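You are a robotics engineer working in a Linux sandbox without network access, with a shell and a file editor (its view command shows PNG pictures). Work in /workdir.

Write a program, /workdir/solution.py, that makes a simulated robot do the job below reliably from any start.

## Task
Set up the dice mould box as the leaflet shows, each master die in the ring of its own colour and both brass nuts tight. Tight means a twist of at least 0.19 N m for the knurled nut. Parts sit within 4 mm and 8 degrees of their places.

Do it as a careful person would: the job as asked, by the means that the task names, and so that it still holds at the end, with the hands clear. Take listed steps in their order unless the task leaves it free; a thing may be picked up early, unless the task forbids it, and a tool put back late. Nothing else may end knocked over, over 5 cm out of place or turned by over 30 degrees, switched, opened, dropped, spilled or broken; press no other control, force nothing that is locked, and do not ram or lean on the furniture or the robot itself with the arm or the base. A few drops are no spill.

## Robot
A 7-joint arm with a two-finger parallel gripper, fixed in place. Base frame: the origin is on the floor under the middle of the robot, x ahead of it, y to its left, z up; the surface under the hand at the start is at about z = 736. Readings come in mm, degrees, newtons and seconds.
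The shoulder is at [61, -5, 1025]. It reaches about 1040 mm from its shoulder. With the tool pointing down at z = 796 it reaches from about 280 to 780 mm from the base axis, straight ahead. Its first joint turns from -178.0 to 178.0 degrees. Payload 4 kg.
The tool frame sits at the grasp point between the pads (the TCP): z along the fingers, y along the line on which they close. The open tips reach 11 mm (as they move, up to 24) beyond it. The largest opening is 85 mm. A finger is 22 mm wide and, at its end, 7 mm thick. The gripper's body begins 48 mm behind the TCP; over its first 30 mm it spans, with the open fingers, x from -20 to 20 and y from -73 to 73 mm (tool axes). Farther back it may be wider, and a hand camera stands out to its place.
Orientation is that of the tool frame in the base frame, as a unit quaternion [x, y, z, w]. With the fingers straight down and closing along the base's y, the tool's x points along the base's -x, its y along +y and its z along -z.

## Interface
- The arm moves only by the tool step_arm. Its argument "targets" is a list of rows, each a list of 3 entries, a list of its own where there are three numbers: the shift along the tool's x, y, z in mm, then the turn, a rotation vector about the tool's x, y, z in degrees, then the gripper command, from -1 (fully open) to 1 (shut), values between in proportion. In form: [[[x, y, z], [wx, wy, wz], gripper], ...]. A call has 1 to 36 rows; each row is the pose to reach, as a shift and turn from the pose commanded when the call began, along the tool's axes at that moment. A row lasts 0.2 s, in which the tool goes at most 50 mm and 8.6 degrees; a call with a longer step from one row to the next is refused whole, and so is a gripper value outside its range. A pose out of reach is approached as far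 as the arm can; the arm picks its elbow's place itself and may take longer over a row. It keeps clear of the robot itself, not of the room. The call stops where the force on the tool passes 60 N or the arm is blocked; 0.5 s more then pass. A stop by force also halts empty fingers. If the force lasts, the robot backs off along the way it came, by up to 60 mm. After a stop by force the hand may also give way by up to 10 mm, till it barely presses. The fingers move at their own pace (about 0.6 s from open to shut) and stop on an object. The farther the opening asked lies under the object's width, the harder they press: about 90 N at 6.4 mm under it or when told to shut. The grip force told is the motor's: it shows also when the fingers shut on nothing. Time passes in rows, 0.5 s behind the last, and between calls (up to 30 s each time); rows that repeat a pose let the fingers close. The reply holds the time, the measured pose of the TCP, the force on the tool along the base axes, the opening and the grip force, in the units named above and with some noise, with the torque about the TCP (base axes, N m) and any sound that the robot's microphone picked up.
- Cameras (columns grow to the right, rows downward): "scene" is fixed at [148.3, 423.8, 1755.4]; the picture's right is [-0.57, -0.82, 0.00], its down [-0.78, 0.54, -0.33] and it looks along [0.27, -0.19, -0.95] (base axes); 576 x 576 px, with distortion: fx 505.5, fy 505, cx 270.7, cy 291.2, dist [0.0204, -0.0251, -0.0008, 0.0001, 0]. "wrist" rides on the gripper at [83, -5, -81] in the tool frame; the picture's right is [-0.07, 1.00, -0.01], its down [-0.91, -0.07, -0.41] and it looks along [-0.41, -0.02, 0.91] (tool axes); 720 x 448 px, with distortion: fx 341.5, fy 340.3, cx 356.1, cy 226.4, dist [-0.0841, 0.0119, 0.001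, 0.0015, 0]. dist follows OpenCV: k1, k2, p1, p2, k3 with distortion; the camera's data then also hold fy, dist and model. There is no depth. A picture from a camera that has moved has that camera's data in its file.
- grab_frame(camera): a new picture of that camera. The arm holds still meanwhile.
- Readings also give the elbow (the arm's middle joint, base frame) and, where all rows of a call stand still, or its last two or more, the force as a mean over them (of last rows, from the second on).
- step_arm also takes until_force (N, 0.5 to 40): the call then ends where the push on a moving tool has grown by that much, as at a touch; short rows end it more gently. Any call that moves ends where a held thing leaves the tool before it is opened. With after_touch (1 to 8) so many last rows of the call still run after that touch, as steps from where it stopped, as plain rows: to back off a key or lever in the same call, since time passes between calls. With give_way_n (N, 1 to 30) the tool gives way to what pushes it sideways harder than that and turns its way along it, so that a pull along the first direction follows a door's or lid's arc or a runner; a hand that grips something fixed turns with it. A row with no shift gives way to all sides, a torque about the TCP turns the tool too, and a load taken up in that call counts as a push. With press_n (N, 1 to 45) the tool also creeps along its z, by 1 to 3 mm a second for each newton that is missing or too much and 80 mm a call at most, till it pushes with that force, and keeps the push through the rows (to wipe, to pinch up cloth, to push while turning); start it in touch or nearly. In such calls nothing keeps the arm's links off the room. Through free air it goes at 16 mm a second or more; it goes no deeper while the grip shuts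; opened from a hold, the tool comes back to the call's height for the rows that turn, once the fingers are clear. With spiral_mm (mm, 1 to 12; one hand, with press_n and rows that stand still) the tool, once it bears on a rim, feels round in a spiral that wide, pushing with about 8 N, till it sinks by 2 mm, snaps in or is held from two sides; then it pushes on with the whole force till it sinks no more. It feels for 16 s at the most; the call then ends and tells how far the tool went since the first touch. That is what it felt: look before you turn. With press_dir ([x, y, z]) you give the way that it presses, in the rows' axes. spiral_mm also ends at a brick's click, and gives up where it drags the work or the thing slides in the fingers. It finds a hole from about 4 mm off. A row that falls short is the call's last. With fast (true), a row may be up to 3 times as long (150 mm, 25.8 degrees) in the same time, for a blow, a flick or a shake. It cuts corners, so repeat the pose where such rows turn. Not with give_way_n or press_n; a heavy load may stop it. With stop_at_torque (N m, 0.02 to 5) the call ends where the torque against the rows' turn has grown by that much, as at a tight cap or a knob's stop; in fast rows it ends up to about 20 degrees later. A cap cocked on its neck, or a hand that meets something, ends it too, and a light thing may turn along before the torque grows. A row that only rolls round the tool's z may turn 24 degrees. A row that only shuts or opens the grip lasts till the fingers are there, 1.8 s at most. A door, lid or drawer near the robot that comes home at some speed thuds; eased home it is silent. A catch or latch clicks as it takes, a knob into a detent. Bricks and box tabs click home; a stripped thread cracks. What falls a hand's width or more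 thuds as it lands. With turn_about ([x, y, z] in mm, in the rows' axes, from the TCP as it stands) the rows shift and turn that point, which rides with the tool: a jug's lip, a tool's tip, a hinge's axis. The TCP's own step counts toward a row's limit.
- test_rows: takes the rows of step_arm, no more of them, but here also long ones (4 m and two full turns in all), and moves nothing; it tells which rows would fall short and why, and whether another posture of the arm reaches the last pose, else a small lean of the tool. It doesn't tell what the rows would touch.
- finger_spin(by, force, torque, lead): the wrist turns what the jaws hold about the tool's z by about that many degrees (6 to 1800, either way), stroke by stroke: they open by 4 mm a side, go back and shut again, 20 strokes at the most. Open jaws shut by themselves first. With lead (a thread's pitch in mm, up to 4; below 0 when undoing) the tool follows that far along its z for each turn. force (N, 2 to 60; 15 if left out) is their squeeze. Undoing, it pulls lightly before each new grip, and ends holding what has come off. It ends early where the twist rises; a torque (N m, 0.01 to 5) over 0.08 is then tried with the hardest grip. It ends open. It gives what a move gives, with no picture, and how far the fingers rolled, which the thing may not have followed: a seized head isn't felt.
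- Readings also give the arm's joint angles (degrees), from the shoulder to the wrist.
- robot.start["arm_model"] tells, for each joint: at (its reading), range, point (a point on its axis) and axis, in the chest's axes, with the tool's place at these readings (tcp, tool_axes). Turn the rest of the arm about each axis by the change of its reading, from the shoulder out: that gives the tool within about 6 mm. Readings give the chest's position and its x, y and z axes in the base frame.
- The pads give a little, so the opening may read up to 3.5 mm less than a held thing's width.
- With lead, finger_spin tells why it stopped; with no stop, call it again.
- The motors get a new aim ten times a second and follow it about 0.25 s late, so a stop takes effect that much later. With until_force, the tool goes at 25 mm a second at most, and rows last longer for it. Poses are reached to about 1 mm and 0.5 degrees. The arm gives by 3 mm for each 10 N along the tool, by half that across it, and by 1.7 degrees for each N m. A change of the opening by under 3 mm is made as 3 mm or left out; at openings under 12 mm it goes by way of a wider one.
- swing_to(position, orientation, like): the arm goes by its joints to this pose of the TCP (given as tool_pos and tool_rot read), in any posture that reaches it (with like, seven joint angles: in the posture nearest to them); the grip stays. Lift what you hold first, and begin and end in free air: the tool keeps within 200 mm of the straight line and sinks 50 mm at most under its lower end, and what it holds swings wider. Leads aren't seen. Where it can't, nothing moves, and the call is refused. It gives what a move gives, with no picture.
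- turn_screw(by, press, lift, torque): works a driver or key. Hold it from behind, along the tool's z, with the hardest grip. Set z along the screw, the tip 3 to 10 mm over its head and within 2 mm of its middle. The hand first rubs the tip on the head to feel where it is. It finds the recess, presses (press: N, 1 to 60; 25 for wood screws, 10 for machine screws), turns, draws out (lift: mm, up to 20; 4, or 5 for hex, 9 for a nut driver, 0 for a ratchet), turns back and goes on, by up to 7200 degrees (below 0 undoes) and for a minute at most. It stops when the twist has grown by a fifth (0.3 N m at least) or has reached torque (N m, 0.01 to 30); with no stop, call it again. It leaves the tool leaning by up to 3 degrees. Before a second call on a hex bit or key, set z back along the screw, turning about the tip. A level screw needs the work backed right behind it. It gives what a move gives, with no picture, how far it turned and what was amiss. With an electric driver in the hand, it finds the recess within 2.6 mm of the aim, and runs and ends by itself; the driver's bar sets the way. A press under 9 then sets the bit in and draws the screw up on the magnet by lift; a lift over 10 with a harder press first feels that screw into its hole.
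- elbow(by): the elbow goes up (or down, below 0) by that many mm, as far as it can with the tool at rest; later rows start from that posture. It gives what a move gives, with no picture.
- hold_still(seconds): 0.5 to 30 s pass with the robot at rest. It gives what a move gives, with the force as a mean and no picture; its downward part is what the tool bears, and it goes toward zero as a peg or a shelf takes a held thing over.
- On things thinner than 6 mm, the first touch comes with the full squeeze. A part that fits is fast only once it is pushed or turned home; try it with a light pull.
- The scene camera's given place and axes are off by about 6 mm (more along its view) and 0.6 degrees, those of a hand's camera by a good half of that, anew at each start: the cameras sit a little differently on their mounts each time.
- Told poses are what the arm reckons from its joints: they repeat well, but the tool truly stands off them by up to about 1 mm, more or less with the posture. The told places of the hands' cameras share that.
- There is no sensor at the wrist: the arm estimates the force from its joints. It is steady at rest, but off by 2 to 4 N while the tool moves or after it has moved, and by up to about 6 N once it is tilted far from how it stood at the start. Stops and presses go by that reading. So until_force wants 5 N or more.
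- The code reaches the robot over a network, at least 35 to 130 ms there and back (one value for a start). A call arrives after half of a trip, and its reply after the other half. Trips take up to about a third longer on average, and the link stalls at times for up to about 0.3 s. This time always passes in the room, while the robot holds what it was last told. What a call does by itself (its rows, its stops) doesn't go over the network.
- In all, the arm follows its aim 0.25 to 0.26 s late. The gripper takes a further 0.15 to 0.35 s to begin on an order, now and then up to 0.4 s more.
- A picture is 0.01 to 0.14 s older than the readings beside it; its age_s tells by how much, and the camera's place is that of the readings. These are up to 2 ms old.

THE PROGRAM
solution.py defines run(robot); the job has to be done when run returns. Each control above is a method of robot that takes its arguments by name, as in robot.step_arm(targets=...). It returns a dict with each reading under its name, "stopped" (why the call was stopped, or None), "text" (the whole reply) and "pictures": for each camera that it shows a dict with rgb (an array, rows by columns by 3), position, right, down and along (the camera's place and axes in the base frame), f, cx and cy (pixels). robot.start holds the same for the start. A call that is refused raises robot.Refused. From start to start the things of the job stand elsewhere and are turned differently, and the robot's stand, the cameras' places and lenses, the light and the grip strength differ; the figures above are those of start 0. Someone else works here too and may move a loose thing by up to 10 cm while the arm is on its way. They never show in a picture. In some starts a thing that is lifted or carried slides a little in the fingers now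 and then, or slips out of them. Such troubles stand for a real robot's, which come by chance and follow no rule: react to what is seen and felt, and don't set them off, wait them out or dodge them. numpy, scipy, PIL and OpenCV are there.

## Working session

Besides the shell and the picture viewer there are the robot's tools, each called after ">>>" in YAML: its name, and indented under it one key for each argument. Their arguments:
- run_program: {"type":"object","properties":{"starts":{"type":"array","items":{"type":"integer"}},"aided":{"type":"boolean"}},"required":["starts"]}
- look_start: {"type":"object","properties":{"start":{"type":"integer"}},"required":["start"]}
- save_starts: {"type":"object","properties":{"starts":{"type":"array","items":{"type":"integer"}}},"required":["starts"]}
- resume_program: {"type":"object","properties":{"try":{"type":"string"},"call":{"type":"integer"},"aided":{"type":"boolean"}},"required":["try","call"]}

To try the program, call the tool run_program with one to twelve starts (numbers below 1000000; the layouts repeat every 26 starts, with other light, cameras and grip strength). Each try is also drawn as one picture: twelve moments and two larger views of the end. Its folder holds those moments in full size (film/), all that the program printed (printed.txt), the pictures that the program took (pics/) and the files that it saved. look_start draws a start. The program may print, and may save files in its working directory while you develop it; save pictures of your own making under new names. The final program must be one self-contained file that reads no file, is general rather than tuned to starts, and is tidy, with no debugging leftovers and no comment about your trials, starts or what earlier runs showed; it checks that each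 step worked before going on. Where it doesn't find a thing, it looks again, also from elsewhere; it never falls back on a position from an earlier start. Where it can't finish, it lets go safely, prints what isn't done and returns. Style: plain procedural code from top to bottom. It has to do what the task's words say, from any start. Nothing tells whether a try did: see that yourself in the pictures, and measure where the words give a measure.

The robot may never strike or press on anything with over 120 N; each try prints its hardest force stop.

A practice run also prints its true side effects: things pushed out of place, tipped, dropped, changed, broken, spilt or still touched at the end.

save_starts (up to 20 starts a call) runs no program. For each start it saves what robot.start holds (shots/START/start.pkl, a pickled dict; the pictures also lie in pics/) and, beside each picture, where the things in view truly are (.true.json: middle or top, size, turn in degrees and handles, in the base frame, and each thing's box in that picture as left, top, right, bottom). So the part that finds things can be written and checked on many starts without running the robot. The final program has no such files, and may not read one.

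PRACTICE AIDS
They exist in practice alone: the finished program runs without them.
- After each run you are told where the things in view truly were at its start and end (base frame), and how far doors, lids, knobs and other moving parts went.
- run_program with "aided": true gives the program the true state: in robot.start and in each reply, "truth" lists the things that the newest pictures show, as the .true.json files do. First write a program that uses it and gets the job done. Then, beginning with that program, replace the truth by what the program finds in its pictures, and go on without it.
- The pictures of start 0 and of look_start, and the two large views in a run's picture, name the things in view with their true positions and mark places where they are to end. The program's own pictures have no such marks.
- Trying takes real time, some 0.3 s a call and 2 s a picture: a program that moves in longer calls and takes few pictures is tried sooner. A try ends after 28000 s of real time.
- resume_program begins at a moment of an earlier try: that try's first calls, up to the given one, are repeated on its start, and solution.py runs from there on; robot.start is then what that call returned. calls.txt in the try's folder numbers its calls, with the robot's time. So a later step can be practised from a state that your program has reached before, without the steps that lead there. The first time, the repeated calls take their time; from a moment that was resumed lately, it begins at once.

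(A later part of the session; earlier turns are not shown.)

```bash
cd /workdir && wc -l src/* && cat src/a_head.py src/b_motion.py
```

```text
   59 src/a_head.py
  231 src/b_motion.py
  298 src/c_camera.py
  289 src/d_find.py
   98 src/e_plan.py
  222 src/f_handle.py
   92 src/g_nuts.py
   39 src/z_run.py
 1328 total
"""Sets up the dice mould box: dice, register cones, walls, clamp frame, nuts.

Lengths are in mm and angles in degrees. The kit's measures are nominal; its
scale, all places and the hand camera's mounting error are measured on the spot.
A pose is [x, y, z, roll, pitch, yaw, scale].
"""
from functools import lru_cache

import cv2
import numpy as np
from scipy.ndimage import gaussian_filter1d
from scipy.optimize import least_squares, linear_sum_assignment
from scipy.spatial import cKDTree
from scipy.spatial.transform import Rotation

UP = np.array([0.0, 0.0, 1.0])
arm = {}   # the last reading, the commanded pose and opening, what is held, the arm's measures
kit = {}   # what is known of the things on the table

# Half lengths and half widths, places on the plate, and heights.
PLATE = np.array([128.0, 68.0])
GROOVE = np.array([90.35, 52.4])
FRAME = np.array([126.0, 61.0])
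WINDOW = np.array([84.0, 46.0])
RACK = np.array([102.3, 85.0])
WALLS = {"long wall": np.array([92.5, 2.5]), "short wall": np.array([49.5, 2.5])}
SOCKETS = np.array([[36, 19], [0, 19], [-36, 19], [54, -20], [18, -20], [-18, -20], [-54, -20]], float)
CONE_HOLES = np.array([[77, 39], [-77, 39], [77, -39], [-77, -39]], float)
STUDS = np.array([[114, 0], [-114, 0]], float)
SLOTS = (("long wall", -63.0), ("long wall", -21.0), ("short wall", 21.0), ("short wall", 63.0))
PLATE_THICKNESS, RACK_THICKNESS, FRAME_THICKNESS = 18.0, 16.0, 8.0
STUD_HEIGHT, WALL_HEIGHT, FRAME_HEIGHT, SLOT_DEPTH = 66.0, 56.0, 54.0, 12.0

# The round parts: hue range and least saturation; radius and height along the body that is gripped and along the rest.
DICE = ("purple", "blue", "pink", "green", "yellow", "orange", "red")
HUES = {"purple": (248, 298, 0.3), "blue": (205, 246, 0.42), "pink": (300, 345, 0.22), "green": (72, 150, 0.3),
        "yellow": (36, 66, 0.45), "orange": (12, 35, 0.45), "red": (346, 371, 0.4), "nut": (34, 70, 0.4)}
PROFILES = {"die": (((9.5, 0), (11, 1.5), (11, 14)), ((3, 15), (9.5, 26), (9.5, 34), (3, 41))),
            "cone": (((5.4, 0), (6, 0.6), (6, 16), (3, 22)),),
            "nut": (((13.8, 8), (13.8, 19)), ((8, 0), (8, 8)))}
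HEIGHTS = {"die": 42.0, "cone": 22.0, "nut": 19.0}

# For each shape: its width in the jaws, the lines along which the pads can bear on it,
# how far above its underside they stay while it is fitted, and how deep it goes into its seat.
WIDTHS = {"die": 22.0, "cone": 12.0, "nut": 26.5, "long wall": 5.0, "short wall": 5.0, "frame": 12.0}
HANDLES = {"die": [((0, 0, 0), (0, 0, 14))], "cone": [((0, 0, 0), (0, 0, 16))], "nut": [((0, 0, 8), (0, 0, 18.5))],
           "long wall": [((x, 0, 36), (x, 0, 56)) for x in (0, -20, 20)],
           "short wall": [((x, 0, 36), (x, 0, 56)) for x in (-19, 19)],
           "frame": [((0, y, 0), (0, y, 12)) for y in (-54, 54)]}
PAD_HEIGHTS = {"die": 7.5, "cone": 7.5, "nut": 8.5, "long wall": 36.0, "short wall": 38.0, "frame": 9.5}
SEAT_DEPTHS = {"die": 6.0, "cone": 6.0, "nut": 6.0, "long wall": 10.0, "short wall": 10.0, "frame": 20.0}

CLEAR_HEIGHT = 145.0
STROKE = 288.0
TIGHT = 0.19


class Setback(Exception):
    """A step did not work out."""


# ---------------------------------------------------------------- poses and shapes

def wrap(angle, period=360):
    return (angle + period / 2) % period - period / 2


def turn(rotvec):
    return cv2.Rodrigues(np.radians(np.asarray(rotvec, float)))[0]


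def along(heading):
    return turn([0, 0, heading])[:, 0]


def azimuth(vector):
    return np.degrees(np.arctan2(vector[1], vector[0]))


def axes_of(pose):
    return turn([0, 0, pose[5]]) @ turn([pose[3], pose[4], 0])


def pose_from(origin, axes):
    _, _, z, w = Rotation.from_matrix(axes).as_quat()
    yaw = wrap(2 * azimuth([w, z]))
    return np.r_[origin, Rotation.from_matrix(turn([0, 0, -yaw]) @ axes).as_rotvec(degrees=True)[:2], yaw, kit["scale"]]


def upright(pose):
    return axes_of(pose)[2, 2] > 0.95


def placed(pose, points):
    return np.asarray(points, float) * pose[6] @ axes_of(pose).T + pose[:3]


def on_plate(place):
    """The pose of a place, [x, y, z, yaw], on the plate."""
    return np.r_[placed(kit["plate"], place[:3]), 0, 0, kit["plate"][5] + place[3], kit["scale"]]


def shape_of(kind):
    return "die" if kind in DICE else kind


def block(low, high, step=(5, 5, 14)):
    """Points that fill a box."""
    ticks = [np.linspace(a, b, int(np.ceil((b - a) / gap)) + 1) for a, b, gap in zip(low, high, step)]
    return np.stack(np.meshgrid(*ticks), -1).reshape(-1, 3)


def box_corners(low, high):
    return np.array([[x, y, z] for x in (low[0], high[0]) for y in (low[1], high[1]) for z in (low[2], high[2])], float)


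def circle_edges(centre, radius, height=0.0, count=24):
    """Points along a circle and its outward normals, as rows of six."""
    angles = np.arange(count) * 2 * np.pi / count
    normals = np.c_[np.cos(angles), np.sin(angles), np.zeros(count)]
    return np.c_[normals * radius + [centre[0], centre[1], height], normals]


def rectangle_edges(half, step=4.0):
    xs, ys = (np.linspace(3 - size, size - 3, max(int(2 * size / step), 5)) for size in half)
    return np.array([[sign * half[0], y, 0, sign, 0, 0] for sign in (1, -1) for y in ys] +
                    [[x, sign * half[1], 0, 0, sign, 0] for sign in (1, -1) for x in xs], float)


def turned_body(profile):
    return np.vstack([circle_edges((0, 0), radius, height, 48)[:, :3] for radius, height in profile])


@lru_cache(maxsize=None)
def pieces(kind):
    """A part as convex clouds of points. Its origin is the middle of its underside, or of the frame's top face."""
    if kind in WALLS:
        return [block((*-WALLS[kind], 0), (*WALLS[kind], WALL_HEIGHT))]
    if kind == "frame":
        half = [block((WINDOW[0], -FRAME[1], -FRAME_THICKNESS), (*FRAME, 0)),
                block((-WINDOW[0], WINDOW[1], -FRAME_THICKNESS), (WINDOW[0], FRAME[1], 0)), block((-25, 48, 0), (25, 60, 12))]
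        return half + [piece * [-1, -1, 1] for piece in half]
    return [turned_body(profile) for profile in PROFILES[shape_of(kind)]]


def body(kind, pose):
    return placed(pose, np.vstack(pieces(kind)))


# ---------------------------------------------------------------- the arm

def hand(heading, tilt=0.0):
    """Tool axes with the camera on the side of heading and the fingers swung that way by tilt."""
    return turn([0, 0, heading]) @ turn([0, -tilt, 0]) @ np.diag([1.0, -1.0, -1.0])


def bearing(point):
    return azimuth(point[:3] - arm["shoulder"])


def tool_pose():
    reading = arm["reading"]
    return np.array(reading["tool_pos"], float), Rotation.from_quat(reading["tool_rot"]).as_matrix()


def tip_reach(opening):
    """How far the finger tips stand beyond the TCP."""
    return np.sqrt(57.0 ** 2 - (opening / 2 - 6) ** 2) - 33


def hand_boxes(opening):
    """Boxes round the fingers (the first six), the gripper's body and the camera, in tool axes."""
    tip, half = tip_reach(opening), opening / 2
    boxes = []
    for width, inner, outer, front, back in ((11, 0, 7.5, 0, 38), (8, 0, 14, 9, 46), (20, -4, 33, 46, 75)):
        boxes.append(([-width, half + inner, tip - back], [width, half + outer, tip - front]))
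        boxes.append(([-width, -half - outer, tip - back], [width, -half - inner, tip - front]))
    boxes += [([-20, -73, -78], [20, 73, -48]), ([-48, -65, -260], [48, 65, -70]), ([40, -35, -150], [112, 35, -65])]
    return np.array(boxes, float)


def learn_arm(start):
    model = start["arm_model"]
    points = np.array(model["point"]) + start["chest position"]
    chain = np.array([points[1], points[3], points[5], np.add(model["tcp"], start["chest position"])])
    arm.update(reading=start, opening=85.0, held=None, mount_error=np.zeros(6), mount_doubt=6.0, balance=np.ones(3),
               limits=np.array(model["range"]), shoulder=np.r_[points[0, :2], points[1, 2]],
               links=np.linalg.norm(np.diff(chain, axis=0), axis=1))
    arm["aim"] = position, axes = tool_pose()
    picture = start["pictures"]["wrist"]
    arm["focal"] = picture["f"]
    arm["camera"] = axes.T @ (picture["position"] - position)
    arm["camera_axes"] = axes.T @ np.array([picture["right"], picture["down"], picture["along"]]).T


def posture(position, axes, spare=8):
    """Elbow-up joint angles for a tool pose, or None if it is out of easy reach."""
    upper, fore, palm = arm["links"]
    wrist = position - palm * axes[:, 2]
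    offset = wrist - arm["shoulder"]
    span = np.linalg.norm(offset)
    if not abs(upper - fore) + spare < span < upper + fore - spare:
        return None
    elbow = np.arccos((span ** 2 - upper ** 2 - fore ** 2) / (2 * upper * fore))
    lean = np.arccos(offset[2] / span) - np.arctan2(fore * np.sin(elbow), upper + fore * np.cos(elbow))
    forearm = turn([0, 0, bearing(wrist)]) @ turn([0, np.degrees(lean + elbow), 0])
    rest = forearm.T @ axes @ turn([0, 0, 180])
    joints = np.r_[bearing(wrist), np.degrees([lean, 0, elbow, -np.arctan2(rest[1, 2], rest[0, 2]),
                                               np.arccos(rest[2, 2]), -np.arctan2(rest[2, 1], -rest[2, 0])])]
    inside = (joints > arm["limits"][:, 0] + spare / 2) & (joints < arm["limits"][:, 1] - spare / 2)
    return joints if inside.all() and joints[5] > spare + 4 and abs(joints[6]) < 168 - spare else None


def take_reading(reading, aim):
    """Note the reply to a move; True if the move reached its aim."""
    arm["reading"] = reading
    arrived = not reading["stopped"] and "out of reach" not in reading["text"]
    arm["aim"] = aim if arrived else tool_pose()
    if arm["held"] and reading["gripper_width"] < arm["held"]["width"] - 3 and \
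            (reading["grip_force"] < 5 or reading["gripper_width"] < 2):
        kit["doubtful"].append(held_pose()[:3])
        arm["held"] = None
        raise Setback("it slipped out of the fingers")
    return arrived


def held_pose():
    position, axes = tool_pose()
    return pose_from(position + axes @ arm["held"]["origin"], axes @ arm["held"]["axes"])


def step(robot, moves, **options):
    """One step_arm call with these shifts and turns along the tool's axes; True if it ran to its end."""
    position, axes = arm["aim"]
    grip = float(np.clip(1 - arm["opening"] / 42.5, -1, 1))
    rows = [[shift.tolist(), twist.tolist(), grip] for shift, twist in np.array(moves, float)]
    return take_reading(robot.step_arm(targets=rows, **options), (position + axes @ rows[-1][0], axes @ turn(rows[-1][1])))


def glide(robot, position, axes=None, pace=30.0, **options):
    """Straight move, by pace mm a row; True if it ran to its end."""
    while True:
        origin, old_axes = arm["aim"]
        shift = old_axes.T @ (position - origin)
        twist = np.zeros(3) if axes is None else Rotation.from_matrix(old_axes.T @ axes).as_rotvec(degrees=True)
        count = int(max(np.linalg.norm(shift) / pace, np.linalg.norm(twist) / 8)) + 1
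        arrived = step(robot, [(shift * row / count, twist * row / count) for row in range(1, min(count, 36) + 1)], **options)
        if count <= 36 or not arrived:
            return arrived


def roll(robot, angle, sink=0.0, pace=23.0, **options):
    """Turn about the tool's own axis (clockwise from above) and sink along it; True if it ran to its end."""
    parts = np.linspace(0, 1, int(abs(angle) / pace) + 2)[1:]
    return step(robot, [(UP * sink * part, UP * angle * part) for part in parts], **options)


def set_jaws(robot, opening):
    arm["opening"] = max(opening, 0.0)
    roll(robot, 0)
    return arm["reading"]["gripper_width"]


def swing(robot, position, axes):
    """Move by the joints into the elbow-up posture, or else in a straight line."""
    joints = posture(position, axes, 2)
    try:
        return joints is not None and take_reading(robot.swing_to(
            position=position.tolist(), orientation=Rotation.from_matrix(axes).as_quat().tolist(), like=joints.tolist()), (position, axes))
    except robot.Refused:
        say('# REFUSED swing', joints)
        return glide(robot, position, axes)


def raised(position, axes, level):
    """The place above position at that level, drawn in as far as the reach demands."""
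    above = np.r_[position[:2], max(position[2], level)]
    inward = -along(bearing(position))
    return next((above + inward * shift for shift in range(0, 200, 5) if posture(above + inward * shift, axes, 4) is not None), above)


def travel(robot, position, axes):
    """Go up clear of everything on the table, across, and down to the pose."""
    level = kit["table"] + CLEAR_HEIGHT + (30 if arm["held"] and arm["held"]["part"]["kind"] in WALLS else 0)
    start, old_axes = arm["aim"]
    above = raised(position, axes, level)
    arrived = start[2] > level - 5 or glide(robot, raised(start, old_axes, level))
    arrived = arrived and swing(robot, above, axes)
    if not (arrived and (np.allclose(above, position) or glide(robot, position, axes))):
        raise Setback("the arm did not get there")
```

```bash
cd /workdir && cat src/c_camera.py
```

```text
# ---------------------------------------------------------------- the hand camera

def snapshot(robot):
    picture = robot.grab_frame(camera="wrist")["pictures"]["wrist"]
    view = dict(picture, rgb=(picture["rgb"] * arm["balance"]).astype(np.float32),
                open=np.ones(picture["rgb"].shape[:2], np.float32))
    position, axes = tool_pose()
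    return masked(view, [box_corners(low - arm["mount_doubt"], high + arm["mount_doubt"]) @ axes.T + position
                         for low, high in hand_boxes(arm["reading"]["gripper_width"])[:6]])


def masked(view, clouds):
    """The view without what these convex bodies hide."""
    hidden = np.zeros(view["open"].shape, np.uint8)
    for cloud in clouds:
        cv2.fillConvexPoly(hidden, cv2.convexHull(project(view, cloud).round().astype(np.int32)), 1)
    return dict(view, open=view["open"] * (1 - hidden))


def camera_pose(view):
    axes = np.array([view["right"], view["down"], view["along"]]).T
    return view["position"] + axes @ arm["mount_error"][:3], axes @ turn(arm["mount_error"][3:])


def project(view, points):
    origin, axes = camera_pose(view)
    local = (points - origin) @ axes
    x, y = (np.clip(local[..., i] / np.maximum(local[..., 2], 1), -2, 2) for i in (0, 1))
    k1, k2, p1, p2, k3 = view["dist"]
    r2 = np.minimum(x * x + y * y, 2.5)
    gain = 1 + r2 * (k1 + r2 * (k2 + r2 * k3))
    return np.stack([view["f"] * (x * gain + 2 * p1 * x * y + p2 * (r2 + 2 * x * x)) + view["cx"],
                     view["fy"] * (y * gain + p1 * (r2 + 2 * y * y) + 2 * p2 * x * y) + view["cy"]], -1)


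def unproject(view, pixels, height):
    """The points at this height that the pixels show."""
    lens = np.array([[view["f"], 0, view["cx"]], [0, view["fy"], view["cy"]], [0, 0, 1]])
    flat = cv2.undistortPoints(np.array(pixels, float).reshape(-1, 1, 2), lens, np.array(view["dist"], float))[:, 0]
    origin, axes = camera_pose(view)
    rays = np.c_[flat, np.ones(len(flat))] @ axes.T
    return origin + rays * (height - origin[2]) / np.minimum(rays[:, 2:], -0.05)


def sample(image, pixels):
    pixels = pixels.astype(np.float32)
    return cv2.remap(image, pixels[..., 0], pixels[..., 1], cv2.INTER_LINEAR)


def viewpoint(target, distance, heading, pitch):
    """The tool pose from which the camera looks at target, pitch degrees off the vertical."""
    sight = arm["camera_axes"][:, 2]
    axes = hand(heading, pitch + np.degrees(np.arctan2(-sight[0], sight[2])))
    return target - axes @ (arm["camera"] + sight * distance), axes


# ---------------------------------------------------------------- colours

def ramp(value, low, high):
    return np.clip((value - low) / (high - low), 0, 1).astype(np.float32)


def hsv(view):
    if "hsv" not in view:
        view["hsv"] = cv2.split(cv2.cvtColor(cv2.GaussianBlur(view["rgb"], (0, 0), 0.8), cv2.COLOR_RGB2HSV))
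    return view["hsv"]


def hue_within(view, low, high, blur=3):
    return ramp(-abs(wrap(hsv(view)[0] - (low + high) / 2)), (low - high) / 2 - blur, (low - high) / 2 + blur)


def greyness(view):
    return view["rgb"].min(axis=2)


def warmth(view):
    return view["rgb"][..., 0] - view["rgb"][..., 1:].mean(axis=2)


def coolness(view):
    return -warmth(view)


def plate_colour(view):
    _, saturation, value = hsv(view)
    return ramp(-saturation, -0.16, -0.08) * ramp(value / kit["mat_value"], 0.8, 1.1)


def mat_colour(view):
    _, saturation, value = hsv(view)
    return hue_within(view, kit["mat_hue"] - 40, kit["mat_hue"] + 30) * ramp(saturation, 0.04, 0.08) * \
        ramp(value / kit["mat_value"], 0.15, 0.25)


def part_colour(view, kind):
    _, saturation, value = hsv(view)
    if kind == "cone":
        around = cv2.medianBlur(np.clip(value, 0, 255).astype(np.uint8), 61) + 1.0
        return ramp(-value / around, -0.7, -0.5) * ramp(-saturation * value / around, -0.17, -0.1)
    if kind == "green":
        _, green, blue = cv2.split(cv2.GaussianBlur(view["rgb"], (0, 0), 0.8))
        return hue_within(view, 72, 150) * ramp((green - blue) / (green + 5) - kit["mat_tint"], 0.12, 0.26)
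    low, high, pale = HUES[kind]
    return hue_within(view, low, high) * ramp(saturation, pale - 0.08, pale + 0.08)


def ring_colour(view):
    return ramp(hsv(view)[1], 0.12, 0.4)


def frame_colour(view):
    return hue_within(view, 8, 40) * ramp(hsv(view)[1], 0.55, 0.68)


def wall_colour(view):
    return ramp(coolness(view), 0, 20)


def rack_colour(view):
    _, saturation, value = hsv(view)
    return hue_within(view, 5, 65) * ramp(saturation, 0.1, 0.18) * ramp(-saturation, -0.68, -0.58) * \
        ramp(value / kit["mat_value"], 0.9, 1.2)


# ---------------------------------------------------------------- fitting shapes to pictures

def top_view(views, colour, centre, half, cell):
    """How much of a colour lies round centre, seen from above: 1 for all, -1 for none, 0 where unseen."""
    steps = np.arange(-half, half + cell / 2, cell)
    grid = np.stack([*np.meshgrid(steps, steps), np.zeros((len(steps), len(steps)))], -1) + centre
    total, seen = 0, 0
    for view in views:
        pixels = project(view, grid)
        total = total + sample((2 * colour(view) - 1) * view["open"], pixels)
        seen = seen + sample(view["open"], pixels)
    return grid, total / np.maximum(seen, 1)


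def search(views, colour, pattern, size, centre, radius, cell, yaws, scales):
    """The pose within radius of centre at which a flat pattern agrees best, and that agreement."""
    rim = int(size / cell)
    grid, picture = top_view(views, colour, centre, radius + rim * cell, cell)
    x, y = np.meshgrid(np.arange(-rim, rim + 1) * cell, np.arange(-rim, rim + 1) * cell)
    best = (None, -1.0)
    for yaw in yaws:
        cos, sin, _ = along(yaw)
        for scale in scales:
            template = pattern((x * cos + y * sin) / scale, (y * cos - x * sin) / scale).astype(np.float32)
            _, score, _, (column, row) = cv2.minMaxLoc(cv2.matchTemplate(picture, template / abs(template).sum(), cv2.TM_CCORR))
            if score > best[1]:
                best = np.r_[grid[row + rim, column + rim], 0, 0, yaw, scale], score
    return best


def within(x, y, half):
    return 1.0 * ((abs(x) < half[0]) & (abs(y) < half[1]))


def plate_pattern(x, y):
    groove = within(x, y, GROOVE + 3) - within(x, y, GROOVE - 3)
    return 2 * within(x, y, PLATE) - within(x, y, PLATE + 14) - 2 * groove - within(x, y, (70, 35))


def ring_pattern(x, y):
    off = abs(np.min([np.hypot(x - a, y - b) for a, b in SOCKETS], axis=0) - 13.4)
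    return 1.0 * (off < 1.6) - 1.0 * ((off > 2.2) & (off < 3.8))


def frame_pattern(x, y):
    return 2 * (within(x, y, FRAME) - within(x, y, WINDOW)) - within(x, y, FRAME + 12) + within(x, y, WINDOW - 12)


def rack_pattern(x, y):
    return 2 * within(x, y, RACK) - within(x, y, RACK + 16) - 0.7 * within(x, y, RACK - 16)


def wall_top_pattern(x, y):
    return sum(3 * within(x, y - slot, WALLS[kind]) - within(x, y - slot, WALLS[kind] + [9, 5]) for kind, slot in SLOTS)


def hollow(edges):
    return edges * [1, 1, 1, -1, -1, -1]


def slab_outline(view, pose, edges, thickness):
    """A slab's outline runs along its underside wherever the camera sees its side."""
    eye = (camera_pose(view)[0] - pose[:3]) @ axes_of(pose) / pose[6]
    facing = ((eye - edges[:, :3]) * edges[:, 3:]).sum(axis=1) > 0
    return edges - np.outer(facing, [0, 0, thickness, 0, 0, 0])


def plate_edges(view, pose):
    return np.vstack([rectangle_edges(PLATE), hollow(rectangle_edges(GROOVE + 2.75)), rectangle_edges(GROOVE - 2.75)] +
                     [hollow(circle_edges(socket, 14.9)) for socket in SOCKETS])


def frame_edges(view, pose):
    edges = np.vstack([rectangle_edges(FRAME, 3), hollow(rectangle_edges(WINDOW, 3))] +
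                      [hollow(circle_edges(stud, 3.6, count=12)) for stud in STUDS])
    return slab_outline(view, pose, edges[abs(edges[:, 0]) > 38], FRAME_THICKNESS)


def wall_edges(view, pose, kind):
    """The outline of a wall that stands in the rack."""
    return slab_outline(view, pose, rectangle_edges(WALLS[kind]) + [0, 0, WALL_HEIGHT, 0, 0, 0], WALL_HEIGHT - SLOT_DEPTH)


def wall_top_edges(view, pose):
    return np.vstack([rectangle_edges(WALLS[kind]) + [0, slot, 0, 0, 0, 0] for kind, slot in SLOTS])


def pad_edges():
    """The outline of the wide open pads in tool axes, as rows of point, normal and tangent."""
    return np.array([[-11, y, z, -1, 0, 0, 0, 0, 1] for y in (-42.9, 42.9) for z in np.linspace(-17, 7, 20)] +
                    [[x, y, 10.7, 0, 0, 1, 1, 0, 0] for y in (-42.9, 42.9) for x in np.linspace(-7, 7, 20)])


def hull_edges(view, pose, cloud, count=60):
    """The outline of a convex body, as rows of point, normal and tangent."""
    pixels = project(view, placed(pose, cloud)).astype(np.float32)
    ring = cv2.convexHull(pixels, returnPoints=False)[:, 0]
    ring = np.r_[ring, ring[0]]
    way = np.r_[0, np.cumsum(np.linalg.norm(np.diff(pixels[ring], axis=0), axis=1) + 1e-6)]
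    stops = np.interp((np.arange(count) + 0.5) / count * way[-1], way, np.arange(len(ring)))
    sides = np.diff(cloud[ring], axis=0)[stops.astype(int)]
    points = cloud[ring][stops.astype(int)] + sides * (stops % 1)[:, None]
    return np.c_[points, points - cloud.mean(axis=0), sides]


def round_edges(view, pose, kind):
    """The outline of a cone, a nut's head or top face, or what a die leaves in view of its foot."""
    if kind == "nut" and upright(pose):
        radius, height = PROFILES["nut"][0][1]
        return np.vstack([circle_edges((0, 0), radius, height, 48), hollow(circle_edges((0, 0), 3.1, height))])
    edges = hull_edges(view, pose, pieces(kind)[0])
    if kind not in DICE:
        return edges
    sights = edges[:, :3] - (camera_pose(view)[0] - pose[:3]) @ axes_of(pose) / pose[6]
    off_head = np.linalg.norm(np.cross(sights, edges[:, :3] - [0, 0, 30]), axis=1) / np.linalg.norm(sights, axis=1)
    return edges[off_head >= min(12.5, np.quantile(off_head, 0.7))]


def find_edges(view, image, pose, edges, reach):
    """Where the image falls most steeply within reach pixels of each edge point."""
    pose = view.get("anchor", pose)
    tangents = np.cross(edges[:, 3:], UP) if edges.shape[1] == 6 else edges[:, 6:]
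    pixels = project(view, placed(pose, edges[:, :3]))
    normals = (project(view, placed(pose, edges[:, :3] + 0.1 * tangents)) - pixels)[:, ::-1] * [1, -1]
    outward = project(view, placed(pose, edges[:, :3] + 0.1 * edges[:, 3:6])) - pixels
    normals *= (np.sign((normals * outward).sum(axis=1)) / (np.linalg.norm(normals, axis=1) + 1e-9))[:, None]
    steps = np.arange(-reach - 2, reach + 2.01, 0.25)
    probes = pixels[:, None] + normals[:, None] * steps[:, None]
    aside = normals[:, None, ::-1] * [1, -1]
    profile = sum(sample(image, probes + aside * shift) for shift in (-1, 0, 1)) / 3
    fall = -4 * gaussian_filter1d(profile, 3, axis=1, order=1)
    index = np.arange(len(edges))
    peak = 8 + fall[:, 8:-8].argmax(axis=1)
    before, top, after = (fall[index, peak + shift] for shift in (-1, 0, 1))
    good = (top > before) & (top >= after) & (top > 2.0) & (sample(view["open"], probes)[index, peak] > 0.99)
    good &= ((probes[:, [0, -1]] > 1) & (probes[:, [0, -1]] < np.array(image.shape[::-1]) - 2)).all(axis=(1, 2))
    offset = steps[peak] + 0.125 * (after - before) / np.maximum(2 * top - before - after, 1e-6)
    visible = sample(view["open"], pixels[None])[0] > 0.99
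    return edges[good, :6], (pixels + normals * offset[:, None])[good], normals[good], edges[visible, :6]


def fit(views, shade, edges_of, guess, spread, reaches=(5, 3, 2), calibrate=False):
    """Refine a pose (and, to calibrate, the camera's mount) on the edges of shade(view).

    spread tells how far each value of the guess may be off; 0 fixes it.
    Returns the pose and the share of the visible outline that was found, lengthwise and crosswise.
    """
    images = [shade(view) for view in views]
    start = np.r_[guess, arm["mount_error"]]
    spread = np.r_[spread, np.array([5, 5, 5, 0.6, 0.6, 0.6]) * calibrate]
    free = np.eye(len(start))[spread > 0] * spread
    change = np.zeros(len(free))
    for reach in reaches:
        pose = (start + change @ free)[:7]
        found = [find_edges(view, image, pose, edges_of(view, pose), reach) for view, image in zip(views, images)]

        def misses(trial):
            values = start + trial @ free
            arm["mount_error"] = values[7:]
            return np.concatenate([((project(view, placed(view.get("anchor", values), edges[:, :3])) - pixels) * normals).sum(axis=1)
                                   for view, (edges, pixels, normals, _) in zip(views, found)])

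        for _ in range(6):
            miss = misses(change)
            slopes = np.array([misses(change + 0.01 * step) - miss for step in np.eye(len(free))]) / 0.01
            weighted = slopes / (1 + (miss / (0.25 * reach)) ** 2)
            change = change - np.linalg.solve(weighted @ slopes.T + np.eye(len(free)), weighted @ miss + change)
        fitting = abs(misses(change)) < 1
    hits, visible = (np.bincount(abs(edges[:, 3]) > abs(edges[:, 4]), minlength=2) for edges in
                     (np.vstack([item[0] for item in found])[fitting], np.vstack([item[3] for item in found])))
    return (start + change @ free)[:7], min(hits.sum() / max(visible.sum(), 10), *((hits + 4) / (visible + 4)))
```

```bash
cd /workdir && cat src/d_find.py
```

```text
# ---------------------------------------------------------------- finding things

def look_round(robot, shift):
    """Pictures of the whole work area, along a near and a far arc."""
    views = []
    for side, reach, pitch in ((-36, 440, -8), (0, 440, -8), (36, 440, -8), (42, 720, 14), (14, 720, 14), (-14, 720, 14), (-42, 720, 14)):
        heading = bearing(kit["middle"]) + side + shift
        target = np.r_[(arm["shoulder"] + along(heading) * (reach + shift))[:2], kit["table"]]
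        travel(robot, *viewpoint(target, 1.25 * arm["focal"], heading, pitch))
        views.append(snapshot(robot))
    return views


def look_at(robot, point, distance, side=0):
    """A picture of this point from as straight above as the arm allows."""
    for pitch in (0, 10, -10, 20, -20, 30, -30, 40):
        tool = viewpoint(point, distance * arm["focal"] / 350, bearing(point) + side, pitch)
        if posture(*tool) is not None:
            travel(robot, *tool)
            return snapshot(robot)
    raise Setback("it is out of the camera's reach")


def learn_light(views):
    """Balance the colours on the whitest things in view and note the mat's colour."""
    colours = np.concatenate([view["rgb"][::3, ::3].reshape(-1, 3) for view in views])
    white = np.median(colours[colours.min(axis=1) >= np.quantile(colours.min(axis=1), 0.98)], axis=0)
    for values in [arm["balance"], colours] + [view["rgb"] for view in views]:
        values *= white.mean() / white
    hue, saturation, value = cv2.cvtColor(colours[None], cv2.COLOR_RGB2HSV)[0].T
    mat = (hue > 95) & (hue < 205) & (saturation > 0.12)
    kit.update(mat_hue=np.median(hue[mat]), mat_value=np.median(value[mat]), mat_rgb=np.median(colours[mat], axis=0),
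               mat_tint=max(np.median(1 - colours[mat, 2] / colours[mat, 1]), 0.1))


def spot_parts(view):
    """The dice, cones and nuts that stand out from the mat in a picture, as (kind, foot point, fitness)."""
    mat, eye, scale = mat_colour(view), camera_pose(view)[0], kit["scale"]
    clear = cv2.erode(view["open"], np.ones((5, 5), np.uint8), borderValue=0)
    parts = []
    for colour in DICE + ("cone",):
        mask = (part_colour(view, "nut" if colour == "yellow" else colour) * view["open"] > 0.5).astype(np.uint8)
        mask = cv2.morphologyEx(mask, cv2.MORPH_OPEN, np.ones((3, 3), np.uint8))
        mask = cv2.morphologyEx(mask, cv2.MORPH_CLOSE, np.ones((5, 5), np.uint8))
        for contour in cv2.findContours(mask, cv2.RETR_EXTERNAL, cv2.CHAIN_APPROX_NONE)[0]:
            if len(contour) < 10 or not clear[contour[:, 0, 1], contour[:, 0, 0]].all():
                continue
            blob = cv2.fillConvexPoly(np.zeros_like(mask), cv2.convexHull(contour), 1)
            points = unproject(view, np.argwhere(blob)[:, ::-1], kit["table"] + HEIGHTS[shape_of(colour)] * scale * 0.45)
            middle = points.mean(axis=0)
            sight = (middle - eye) / np.linalg.norm(middle - eye)
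            _, width, length = 4 * np.sqrt(abs(np.linalg.eigvalsh(np.cov(np.cross(points, sight).T)))) / scale
            kind = "nut" if colour == "yellow" and width > 24.5 else colour
            usual = WIDTHS[shape_of(kind)]
            border = cv2.dilate(blob, np.ones((13, 13), np.uint8)) > cv2.dilate(blob, np.ones((5, 5), np.uint8))
            on_mat = mat[border].mean()
            if 0.65 * usual < width < 1.35 * usual and length < usual + HEIGHTS[shape_of(kind)] and on_mat > 0.55:
                parts.append((kind, np.r_[middle[:2], kit["table"]], on_mat - abs(width / usual - 1) - sight[2]))
    return parts


def note_parts(views, examined):
    """Add the small parts that these pictures show and that are not known yet."""
    for kind, point, fitness in sorted((part for view in views for part in spot_parts(view)), key=lambda part: -part[2]):
        if 200 < np.linalg.norm((point - arm["shoulder"])[:2]) < 1000 and \
                all(np.linalg.norm(point - part["pose"][:3]) > 18 for part in kit["loose"] if part["kind"] != "frame"):
            kit["loose"].append(dict(kind=kind, pose=pose_from(point, np.eye(3)), fitness=fitness, examined=examined))


def note_mat(views):
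    """Note the places well inside the mat and within easy reach."""
    grid, mat = top_view(views, mat_colour, np.r_[kit["middle"][:2], kit["table"]], 600, 10)
    mat = cv2.morphologyEx((mat > 0).astype(np.uint8), cv2.MORPH_CLOSE, np.ones((7, 7), np.uint8))
    reach = np.linalg.norm((grid - arm["shoulder"])[..., :2], axis=2)
    kit["mat"] = grid[(cv2.erode(mat, np.ones((13, 13), np.uint8)) > 0) & (reach > 400) & (reach < 670)]


def calibrate(views, rough):
    """Fit the plate and the camera's mount to pictures from several sides; None if they disagree."""
    marks = np.c_[SOCKETS, np.zeros(len(SOCKETS))]
    seen = [project(view, placed(search([view], ring_colour, ring_pattern, 85, rough[:3], 20, 1, rough[5] + np.arange(-2, 3),
                                        rough[6] + np.arange(-0.06, 0.07, 0.015))[0], marks)) for view in views]

    def misses(values):
        arm["mount_error"] = np.r_[values[5:], 0, 0, 0]
        points = placed(np.r_[values[:3], 0, 0, values[3:5]], marks)
        return np.concatenate([(project(view, points) - pixels).ravel() for view, pixels in zip(views, seen)] + [values[5:] / 3])

    values = least_squares(misses, np.r_[rough[[0, 1, 2, 5, 6]], 0, 0, 0], loss="soft_l1").x
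    right, down, sight = arm["camera_axes"].T
    pads = [dict(view, position=arm["camera"], right=right, down=down, along=sight, open=np.ones_like(view["open"]),
                 anchor=np.r_[np.zeros(6), 1]) for view in views]
    pose, share = fit(views + pads, lambda view: -view["rgb"][..., 1] if "anchor" in view else greyness(view),
                      lambda view, pose: pad_edges() if "anchor" in view else plate_edges(view, pose),
                      np.r_[values[:3], 0, 0, values[3:5]], [5, 5, 5, 0.1, 0.1, 2, 0.03], (6, 4, 2.5, 2), True)
    return pose if share > 0.7 else None


def find_plate(robot, views):
    """Locate the plate, and on it the camera's mount, the kit's scale and the table's height."""
    rough, _ = search(views, plate_colour, plate_pattern, 170, kit["middle"] + UP * PLATE_THICKNESS, 550, 3,
                      range(0, 180, 4), (0.94, 1.0))
    close = [look_at(robot, rough[:3], 290)]
    scales = np.arange(0.85, 1.12, 0.025)
    rough, _ = search(close, plate_colour, plate_pattern, 170, rough[:3], 120, 2.5, rough[5] + np.arange(-30, 31, 2), scales)
    rough, _ = search(close, ring_colour, ring_pattern, 85, rough[:3], 7, 1, rough[5] + np.r_[-3:4, 177:184], scales)
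    for side, pitch, distance in ((-140, -10, 190), (-80, -4, 210), (-30, -28, 200), (60, 6, 230), (130, -24, 210)):
        tool = viewpoint(rough[:3], distance * arm["focal"] / 330, bearing(rough) + side, pitch)
        if posture(*tool) is not None:
            travel(robot, raised(*tool, kit["table"] + CLEAR_HEIGHT - 20), tool[1])
            close.append(snapshot(robot))
    pose = calibrate(close, rough) if len(close) > 2 else None
    if pose is None:
        arm["mount_error"] = np.zeros(6)
        raise Setback("the plate was not found")
    kit.update(plate=pose, scale=pose[6], table=pose[2] - PLATE_THICKNESS * pose[6], rings=ring_colours(close, pose))
    kit["middle"][2] = kit["table"]
    arm["mount_doubt"] = 1.0


def ring_colours(views, pose):
    """The colour of the ring round each socket."""
    rings = np.array([placed(pose, circle_edges(socket, 13.4)[:, :3]) for socket in SOCKETS])
    colours = np.median(np.hstack([sample(view["rgb"], project(view, rings)) for view in views]), axis=1)
    hues = cv2.cvtColor(colours[None], cv2.COLOR_RGB2HSV)[0, :, :1]
    _, order = linear_sum_assignment(wrap(hues - [np.mean(HUES[colour][:2]) for colour in DICE]) ** 2)
    return [DICE[index] for index in order]


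def find_slab(robot, kind, rough, radius):
    """Locate the rack or the frame from straight above a rough pose; None if it is not there."""
    colour, pattern, edges, thickness = {"rack": (rack_colour, rack_pattern, rack_edges, RACK_THICKNESS),
                                         "frame": (frame_colour, frame_pattern, frame_edges, FRAME_THICKNESS)}[kind]
    centre = np.r_[rough[:2], kit["table"] + thickness * kit["scale"]]
    view = look_at(robot, centre, 330)
    pose, _ = search([view], colour, pattern, 160, centre, radius, 3, range(0, 180, 3), [kit["scale"]])
    pose, _ = search([view], colour, pattern, 160, pose[:3], 8, 1, pose[5] + np.arange(-3, 4), [kit["scale"]])
    pose, share = fit([view], warmth, edges, pose, [3, 3, 0.3, 0, 0, 2, 0], (6, 3, 2))
    say('#', kind, pose, share)
    return (pose if share > 0.5 else None), view


def find_walls(robot, views):
    """Locate the rack and the walls in its slots."""
    rough, _ = search(views, rack_colour, rack_pattern, 170, kit["middle"] + UP * RACK_THICKNESS, 550, 3,
                      range(0, 180, 4), [kit["scale"]])
    rack, view = find_slab(robot, "rack", rough, 50)
    if rack is None:
        return
    ends = np.array([[[x, y, z] for x in np.r_[-84:-66, 66:84] for z in (0, WALL_HEIGHT - SLOT_DEPTH)] for y in SLOTS])
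    wood = sample(warmth(view), project(view, placed(rack, ends))).mean(axis=1)
    say('# wood', wood)
    kit["rack"] = rack
    for rank, slot in enumerate(SLOTS[np.argsort(wood)]):
        kit["loose"].append(dict(kind="long wall" if rank < 2 else "short wall", fitness=1, examined=True,
                                 pose=np.r_[placed(rack, [0, slot, -SLOT_DEPTH]), rack[3:]]))


def find_frame(robot, views):
    rough, _ = search(views, frame_colour, frame_pattern, 170, kit["middle"] + UP * FRAME_THICKNESS, 550, 3,
                      range(0, 180, 4), [kit["scale"]])
    pose, _ = find_slab(robot, "frame", rough, 130)
    if pose is not None:
        kit["loose"].append(dict(kind="frame", pose=pose, fitness=1, examined=True))


def survey(robot):
    """Look over the whole table, from another side each time, for whatever is not known yet."""
    views = look_round(robot, (0, 13, -13, 26, -26)[kit["surveys"] % 5])
    kit["surveys"] += 1
    first = "plate" not in kit
    if first:
        learn_light(views)
        find_plate(robot, views)
        note_mat(views)
    note_parts(views, first)
    if "rack" not in kit:
        find_walls(robot, views)
    if all(part["kind"] != "frame" for part in kit["loose"] + kit["fitted"]):
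        find_frame(robot, views)


def without_parts(view, parts):
    """The view without these fitted parts and what the hand holds."""
    things = [(part["kind"], on_plate(part["place"])) for part in parts]
    things += [(arm["held"]["part"]["kind"], held_pose())] if arm["held"] else []
    return masked(view, [placed(pose, piece) for kind, pose in things for piece in pieces(kind)])


def track_plate(view, guess):
    """Correct the plate's pose by a picture; False if it is not about where it was expected."""
    pose, share = fit([without_parts(view, kit["fitted"])], greyness, plate_edges, guess, [3, 3, 0.3, 0, 0, 1, 0], (7, 4, 2))
    say('# plate', (pose - guess)[[0, 1, 2, 5]], round(share, 2))
    if share > 0.5:
        kit["plate"][[0, 1, 5]] = pose[[0, 1, 5]]
    return share > 0.5


def find_plate_again(robot):
    """Find the plate after it has been moved, by the frame if that covers it."""
    covered = any(part["kind"] == "frame" for part in kit["fitted"])
    colour, pattern, height = (frame_colour, frame_pattern, FRAME_HEIGHT) if covered else (plate_colour, plate_pattern, 0)
    pose = on_plate([0, 0, height, 0])
    for side in (0, 60, -60):
        view = look_at(robot, pose[:3], 400, side)
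        views = [without_parts(view, [])]
        pose, _ = search(views, colour, pattern, 160, pose[:3], 140, 2.5, kit["plate"][5] + np.arange(-60, 61, 3), [kit["scale"]])
        pose, _ = search(views, colour, pattern, 160, pose[:3], 8, 1, pose[5] + np.arange(-3, 4), [kit["scale"]])
        if track_plate(view, np.r_[pose[:2], kit["plate"][2:5], pose[5:]]):
            return
    raise Setback("the plate was not found again")


def floor_at(point):
    """The height of the flat surface under a point."""
    slabs = [(kit["plate"], PLATE, (0, 0))] + [(kit[name], RACK, (0, 0)) for name in kit if name == "rack"]
    slabs += [(part["pose"], FRAME, WINDOW) for part in kit["loose"] if part["kind"] == "frame"]
    slabs += [(on_plate(part["place"]), FRAME, WINDOW) for part in kit["fitted"] if part["kind"] == "frame"]
    heights = [kit["table"]]
    for pose, outer, inner in slabs:
        x, y, _ = (point[:3] - pose[:3]) @ axes_of(pose) / pose[6]
        heights += [pose[2]] if within(x, y, outer) > within(x, y, inner) else []
    return max(heights)


def match_silhouette(views, kind, poses, radius):
    """Of these poses, each slid by up to radius, the one whose silhouette agrees best, and that agreement."""
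    cell, rim = 0.7, 70
    centre = body(kind, poses[0]).mean(axis=0)
    plans = [top_view([view], lambda view: part_colour(view, kind), centre, (int(radius / cell) + rim) * cell, cell) for view in views]
    best = (None, -1.0)
    for pose in poses:
        scores = 0
        for view, (grid, picture) in zip(views, plans):
            eye = camera_pose(view)[0]
            inside = np.zeros((2 * rim + 1, 2 * rim + 1), np.float32)
            for piece, weight in zip(pieces(kind), (1.0, 0.4)):
                rays = placed(pose, piece) - eye
                shadow = eye + rays * (centre[2] - eye[2]) / rays[:, 2:] - centre
                cv2.fillConvexPoly(inside, cv2.convexHull((shadow[:, :2] / cell + rim).round().astype(np.int32)), weight)
            template = np.where(inside > 0, inside, -cv2.dilate(inside, np.ones((11, 11), np.uint8)))
            scores = scores + cv2.matchTemplate(picture, template / abs(template).sum() / len(views), cv2.TM_CCORR)
        _, score, _, (column, row) = cv2.minMaxLoc(scores)
        if score > best[1]:
            best = np.r_[pose[:3] + grid[row + rim, column + rim] - centre, pose[3:]], score
    return best


def contrast(view, kind, pose, backdrop):
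    """A picture in which this part is light and the backdrop dark, whether they are lit or shaded."""
    if kind == "cone":
        return -view["rgb"][..., 1]
    tints = (view["rgb"] + 3) / (view["rgb"] + 3).sum(axis=2, keepdims=True)
    inner = placed(pose, pieces(kind)[0] * [0.6, 0.6, 1])
    weights = np.median(sample(tints, project(view, inner)[None])[0], axis=0) - backdrop / backdrop.sum()
    return tints @ (100 * weights / (weights @ weights + 1e-4)).astype(np.float32)


def locate(views, kind, poses, radius):
    """The exact pose of a round part that lies about in one of these poses; None if it does not."""
    rough, agreement = match_silhouette(views, kind, poses, radius)
    backdrop = kit["mat_rgb"] if floor_at(rough) == kit["table"] else np.ones(3)
    leeway = 8 if abs(axes_of(rough)[2, 2]) < 0.95 else 0
    pose, share = fit(views, lambda view: contrast(view, kind, rough, backdrop),
                      lambda view, pose: round_edges(view, pose, kind), rough, [2, 2, 0.3 + leeway / 8, 0, leeway, leeway, 0], (6, 3, 2))
    say('# locate', kind, pose[:6], 'moved', (pose - poses[0])[:2], 'fit', (pose - rough)[:2], 'agree %.2f share %.2f' % (agreement, share))
    return pose if agreement > 0.35 and share > 0.5 else None


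def examine(robot, part):
    """Find out from several sides how a round part stands or lies; None if it is not there."""
    kind = part["kind"]
    middle = body(kind, part["pose"]).mean(axis=0)
    views = []
    for side, pitch in ((-50, 25), (50, 25), (0, -25), (0, 0), (-25, 35), (25, 35), (0, 15)):
        tool = viewpoint(middle, 260, bearing(middle) + side, pitch)
        if len(views) < 3 and posture(*tool) is not None:
            travel(robot, raised(*tool, kit["table"] + CLEAR_HEIGHT - 10), tool[1])
            views.append(without_parts(snapshot(robot), [other for other in kit["fitted"] if other["kind"] == kind]))
    pitches = (58, 90) if kind == "nut" else (90,)
    poses = []
    for pitch, yaw in [(0, 0), (180, 0)][:1 + (kind == "nut")] + [(pitch, yaw) for pitch in pitches for yaw in range(0, 360, 12)]:
        pose = np.r_[0, 0, 0, 0, pitch, yaw, kit["scale"]]
        points = body(kind, pose)
        pose[:3] = np.r_[(middle - points.mean(axis=0))[:2], floor_at(middle) - points[:, 2].min()]
        poses.append(pose)
    return locate(views, kind, poses, 22) if views else None
```

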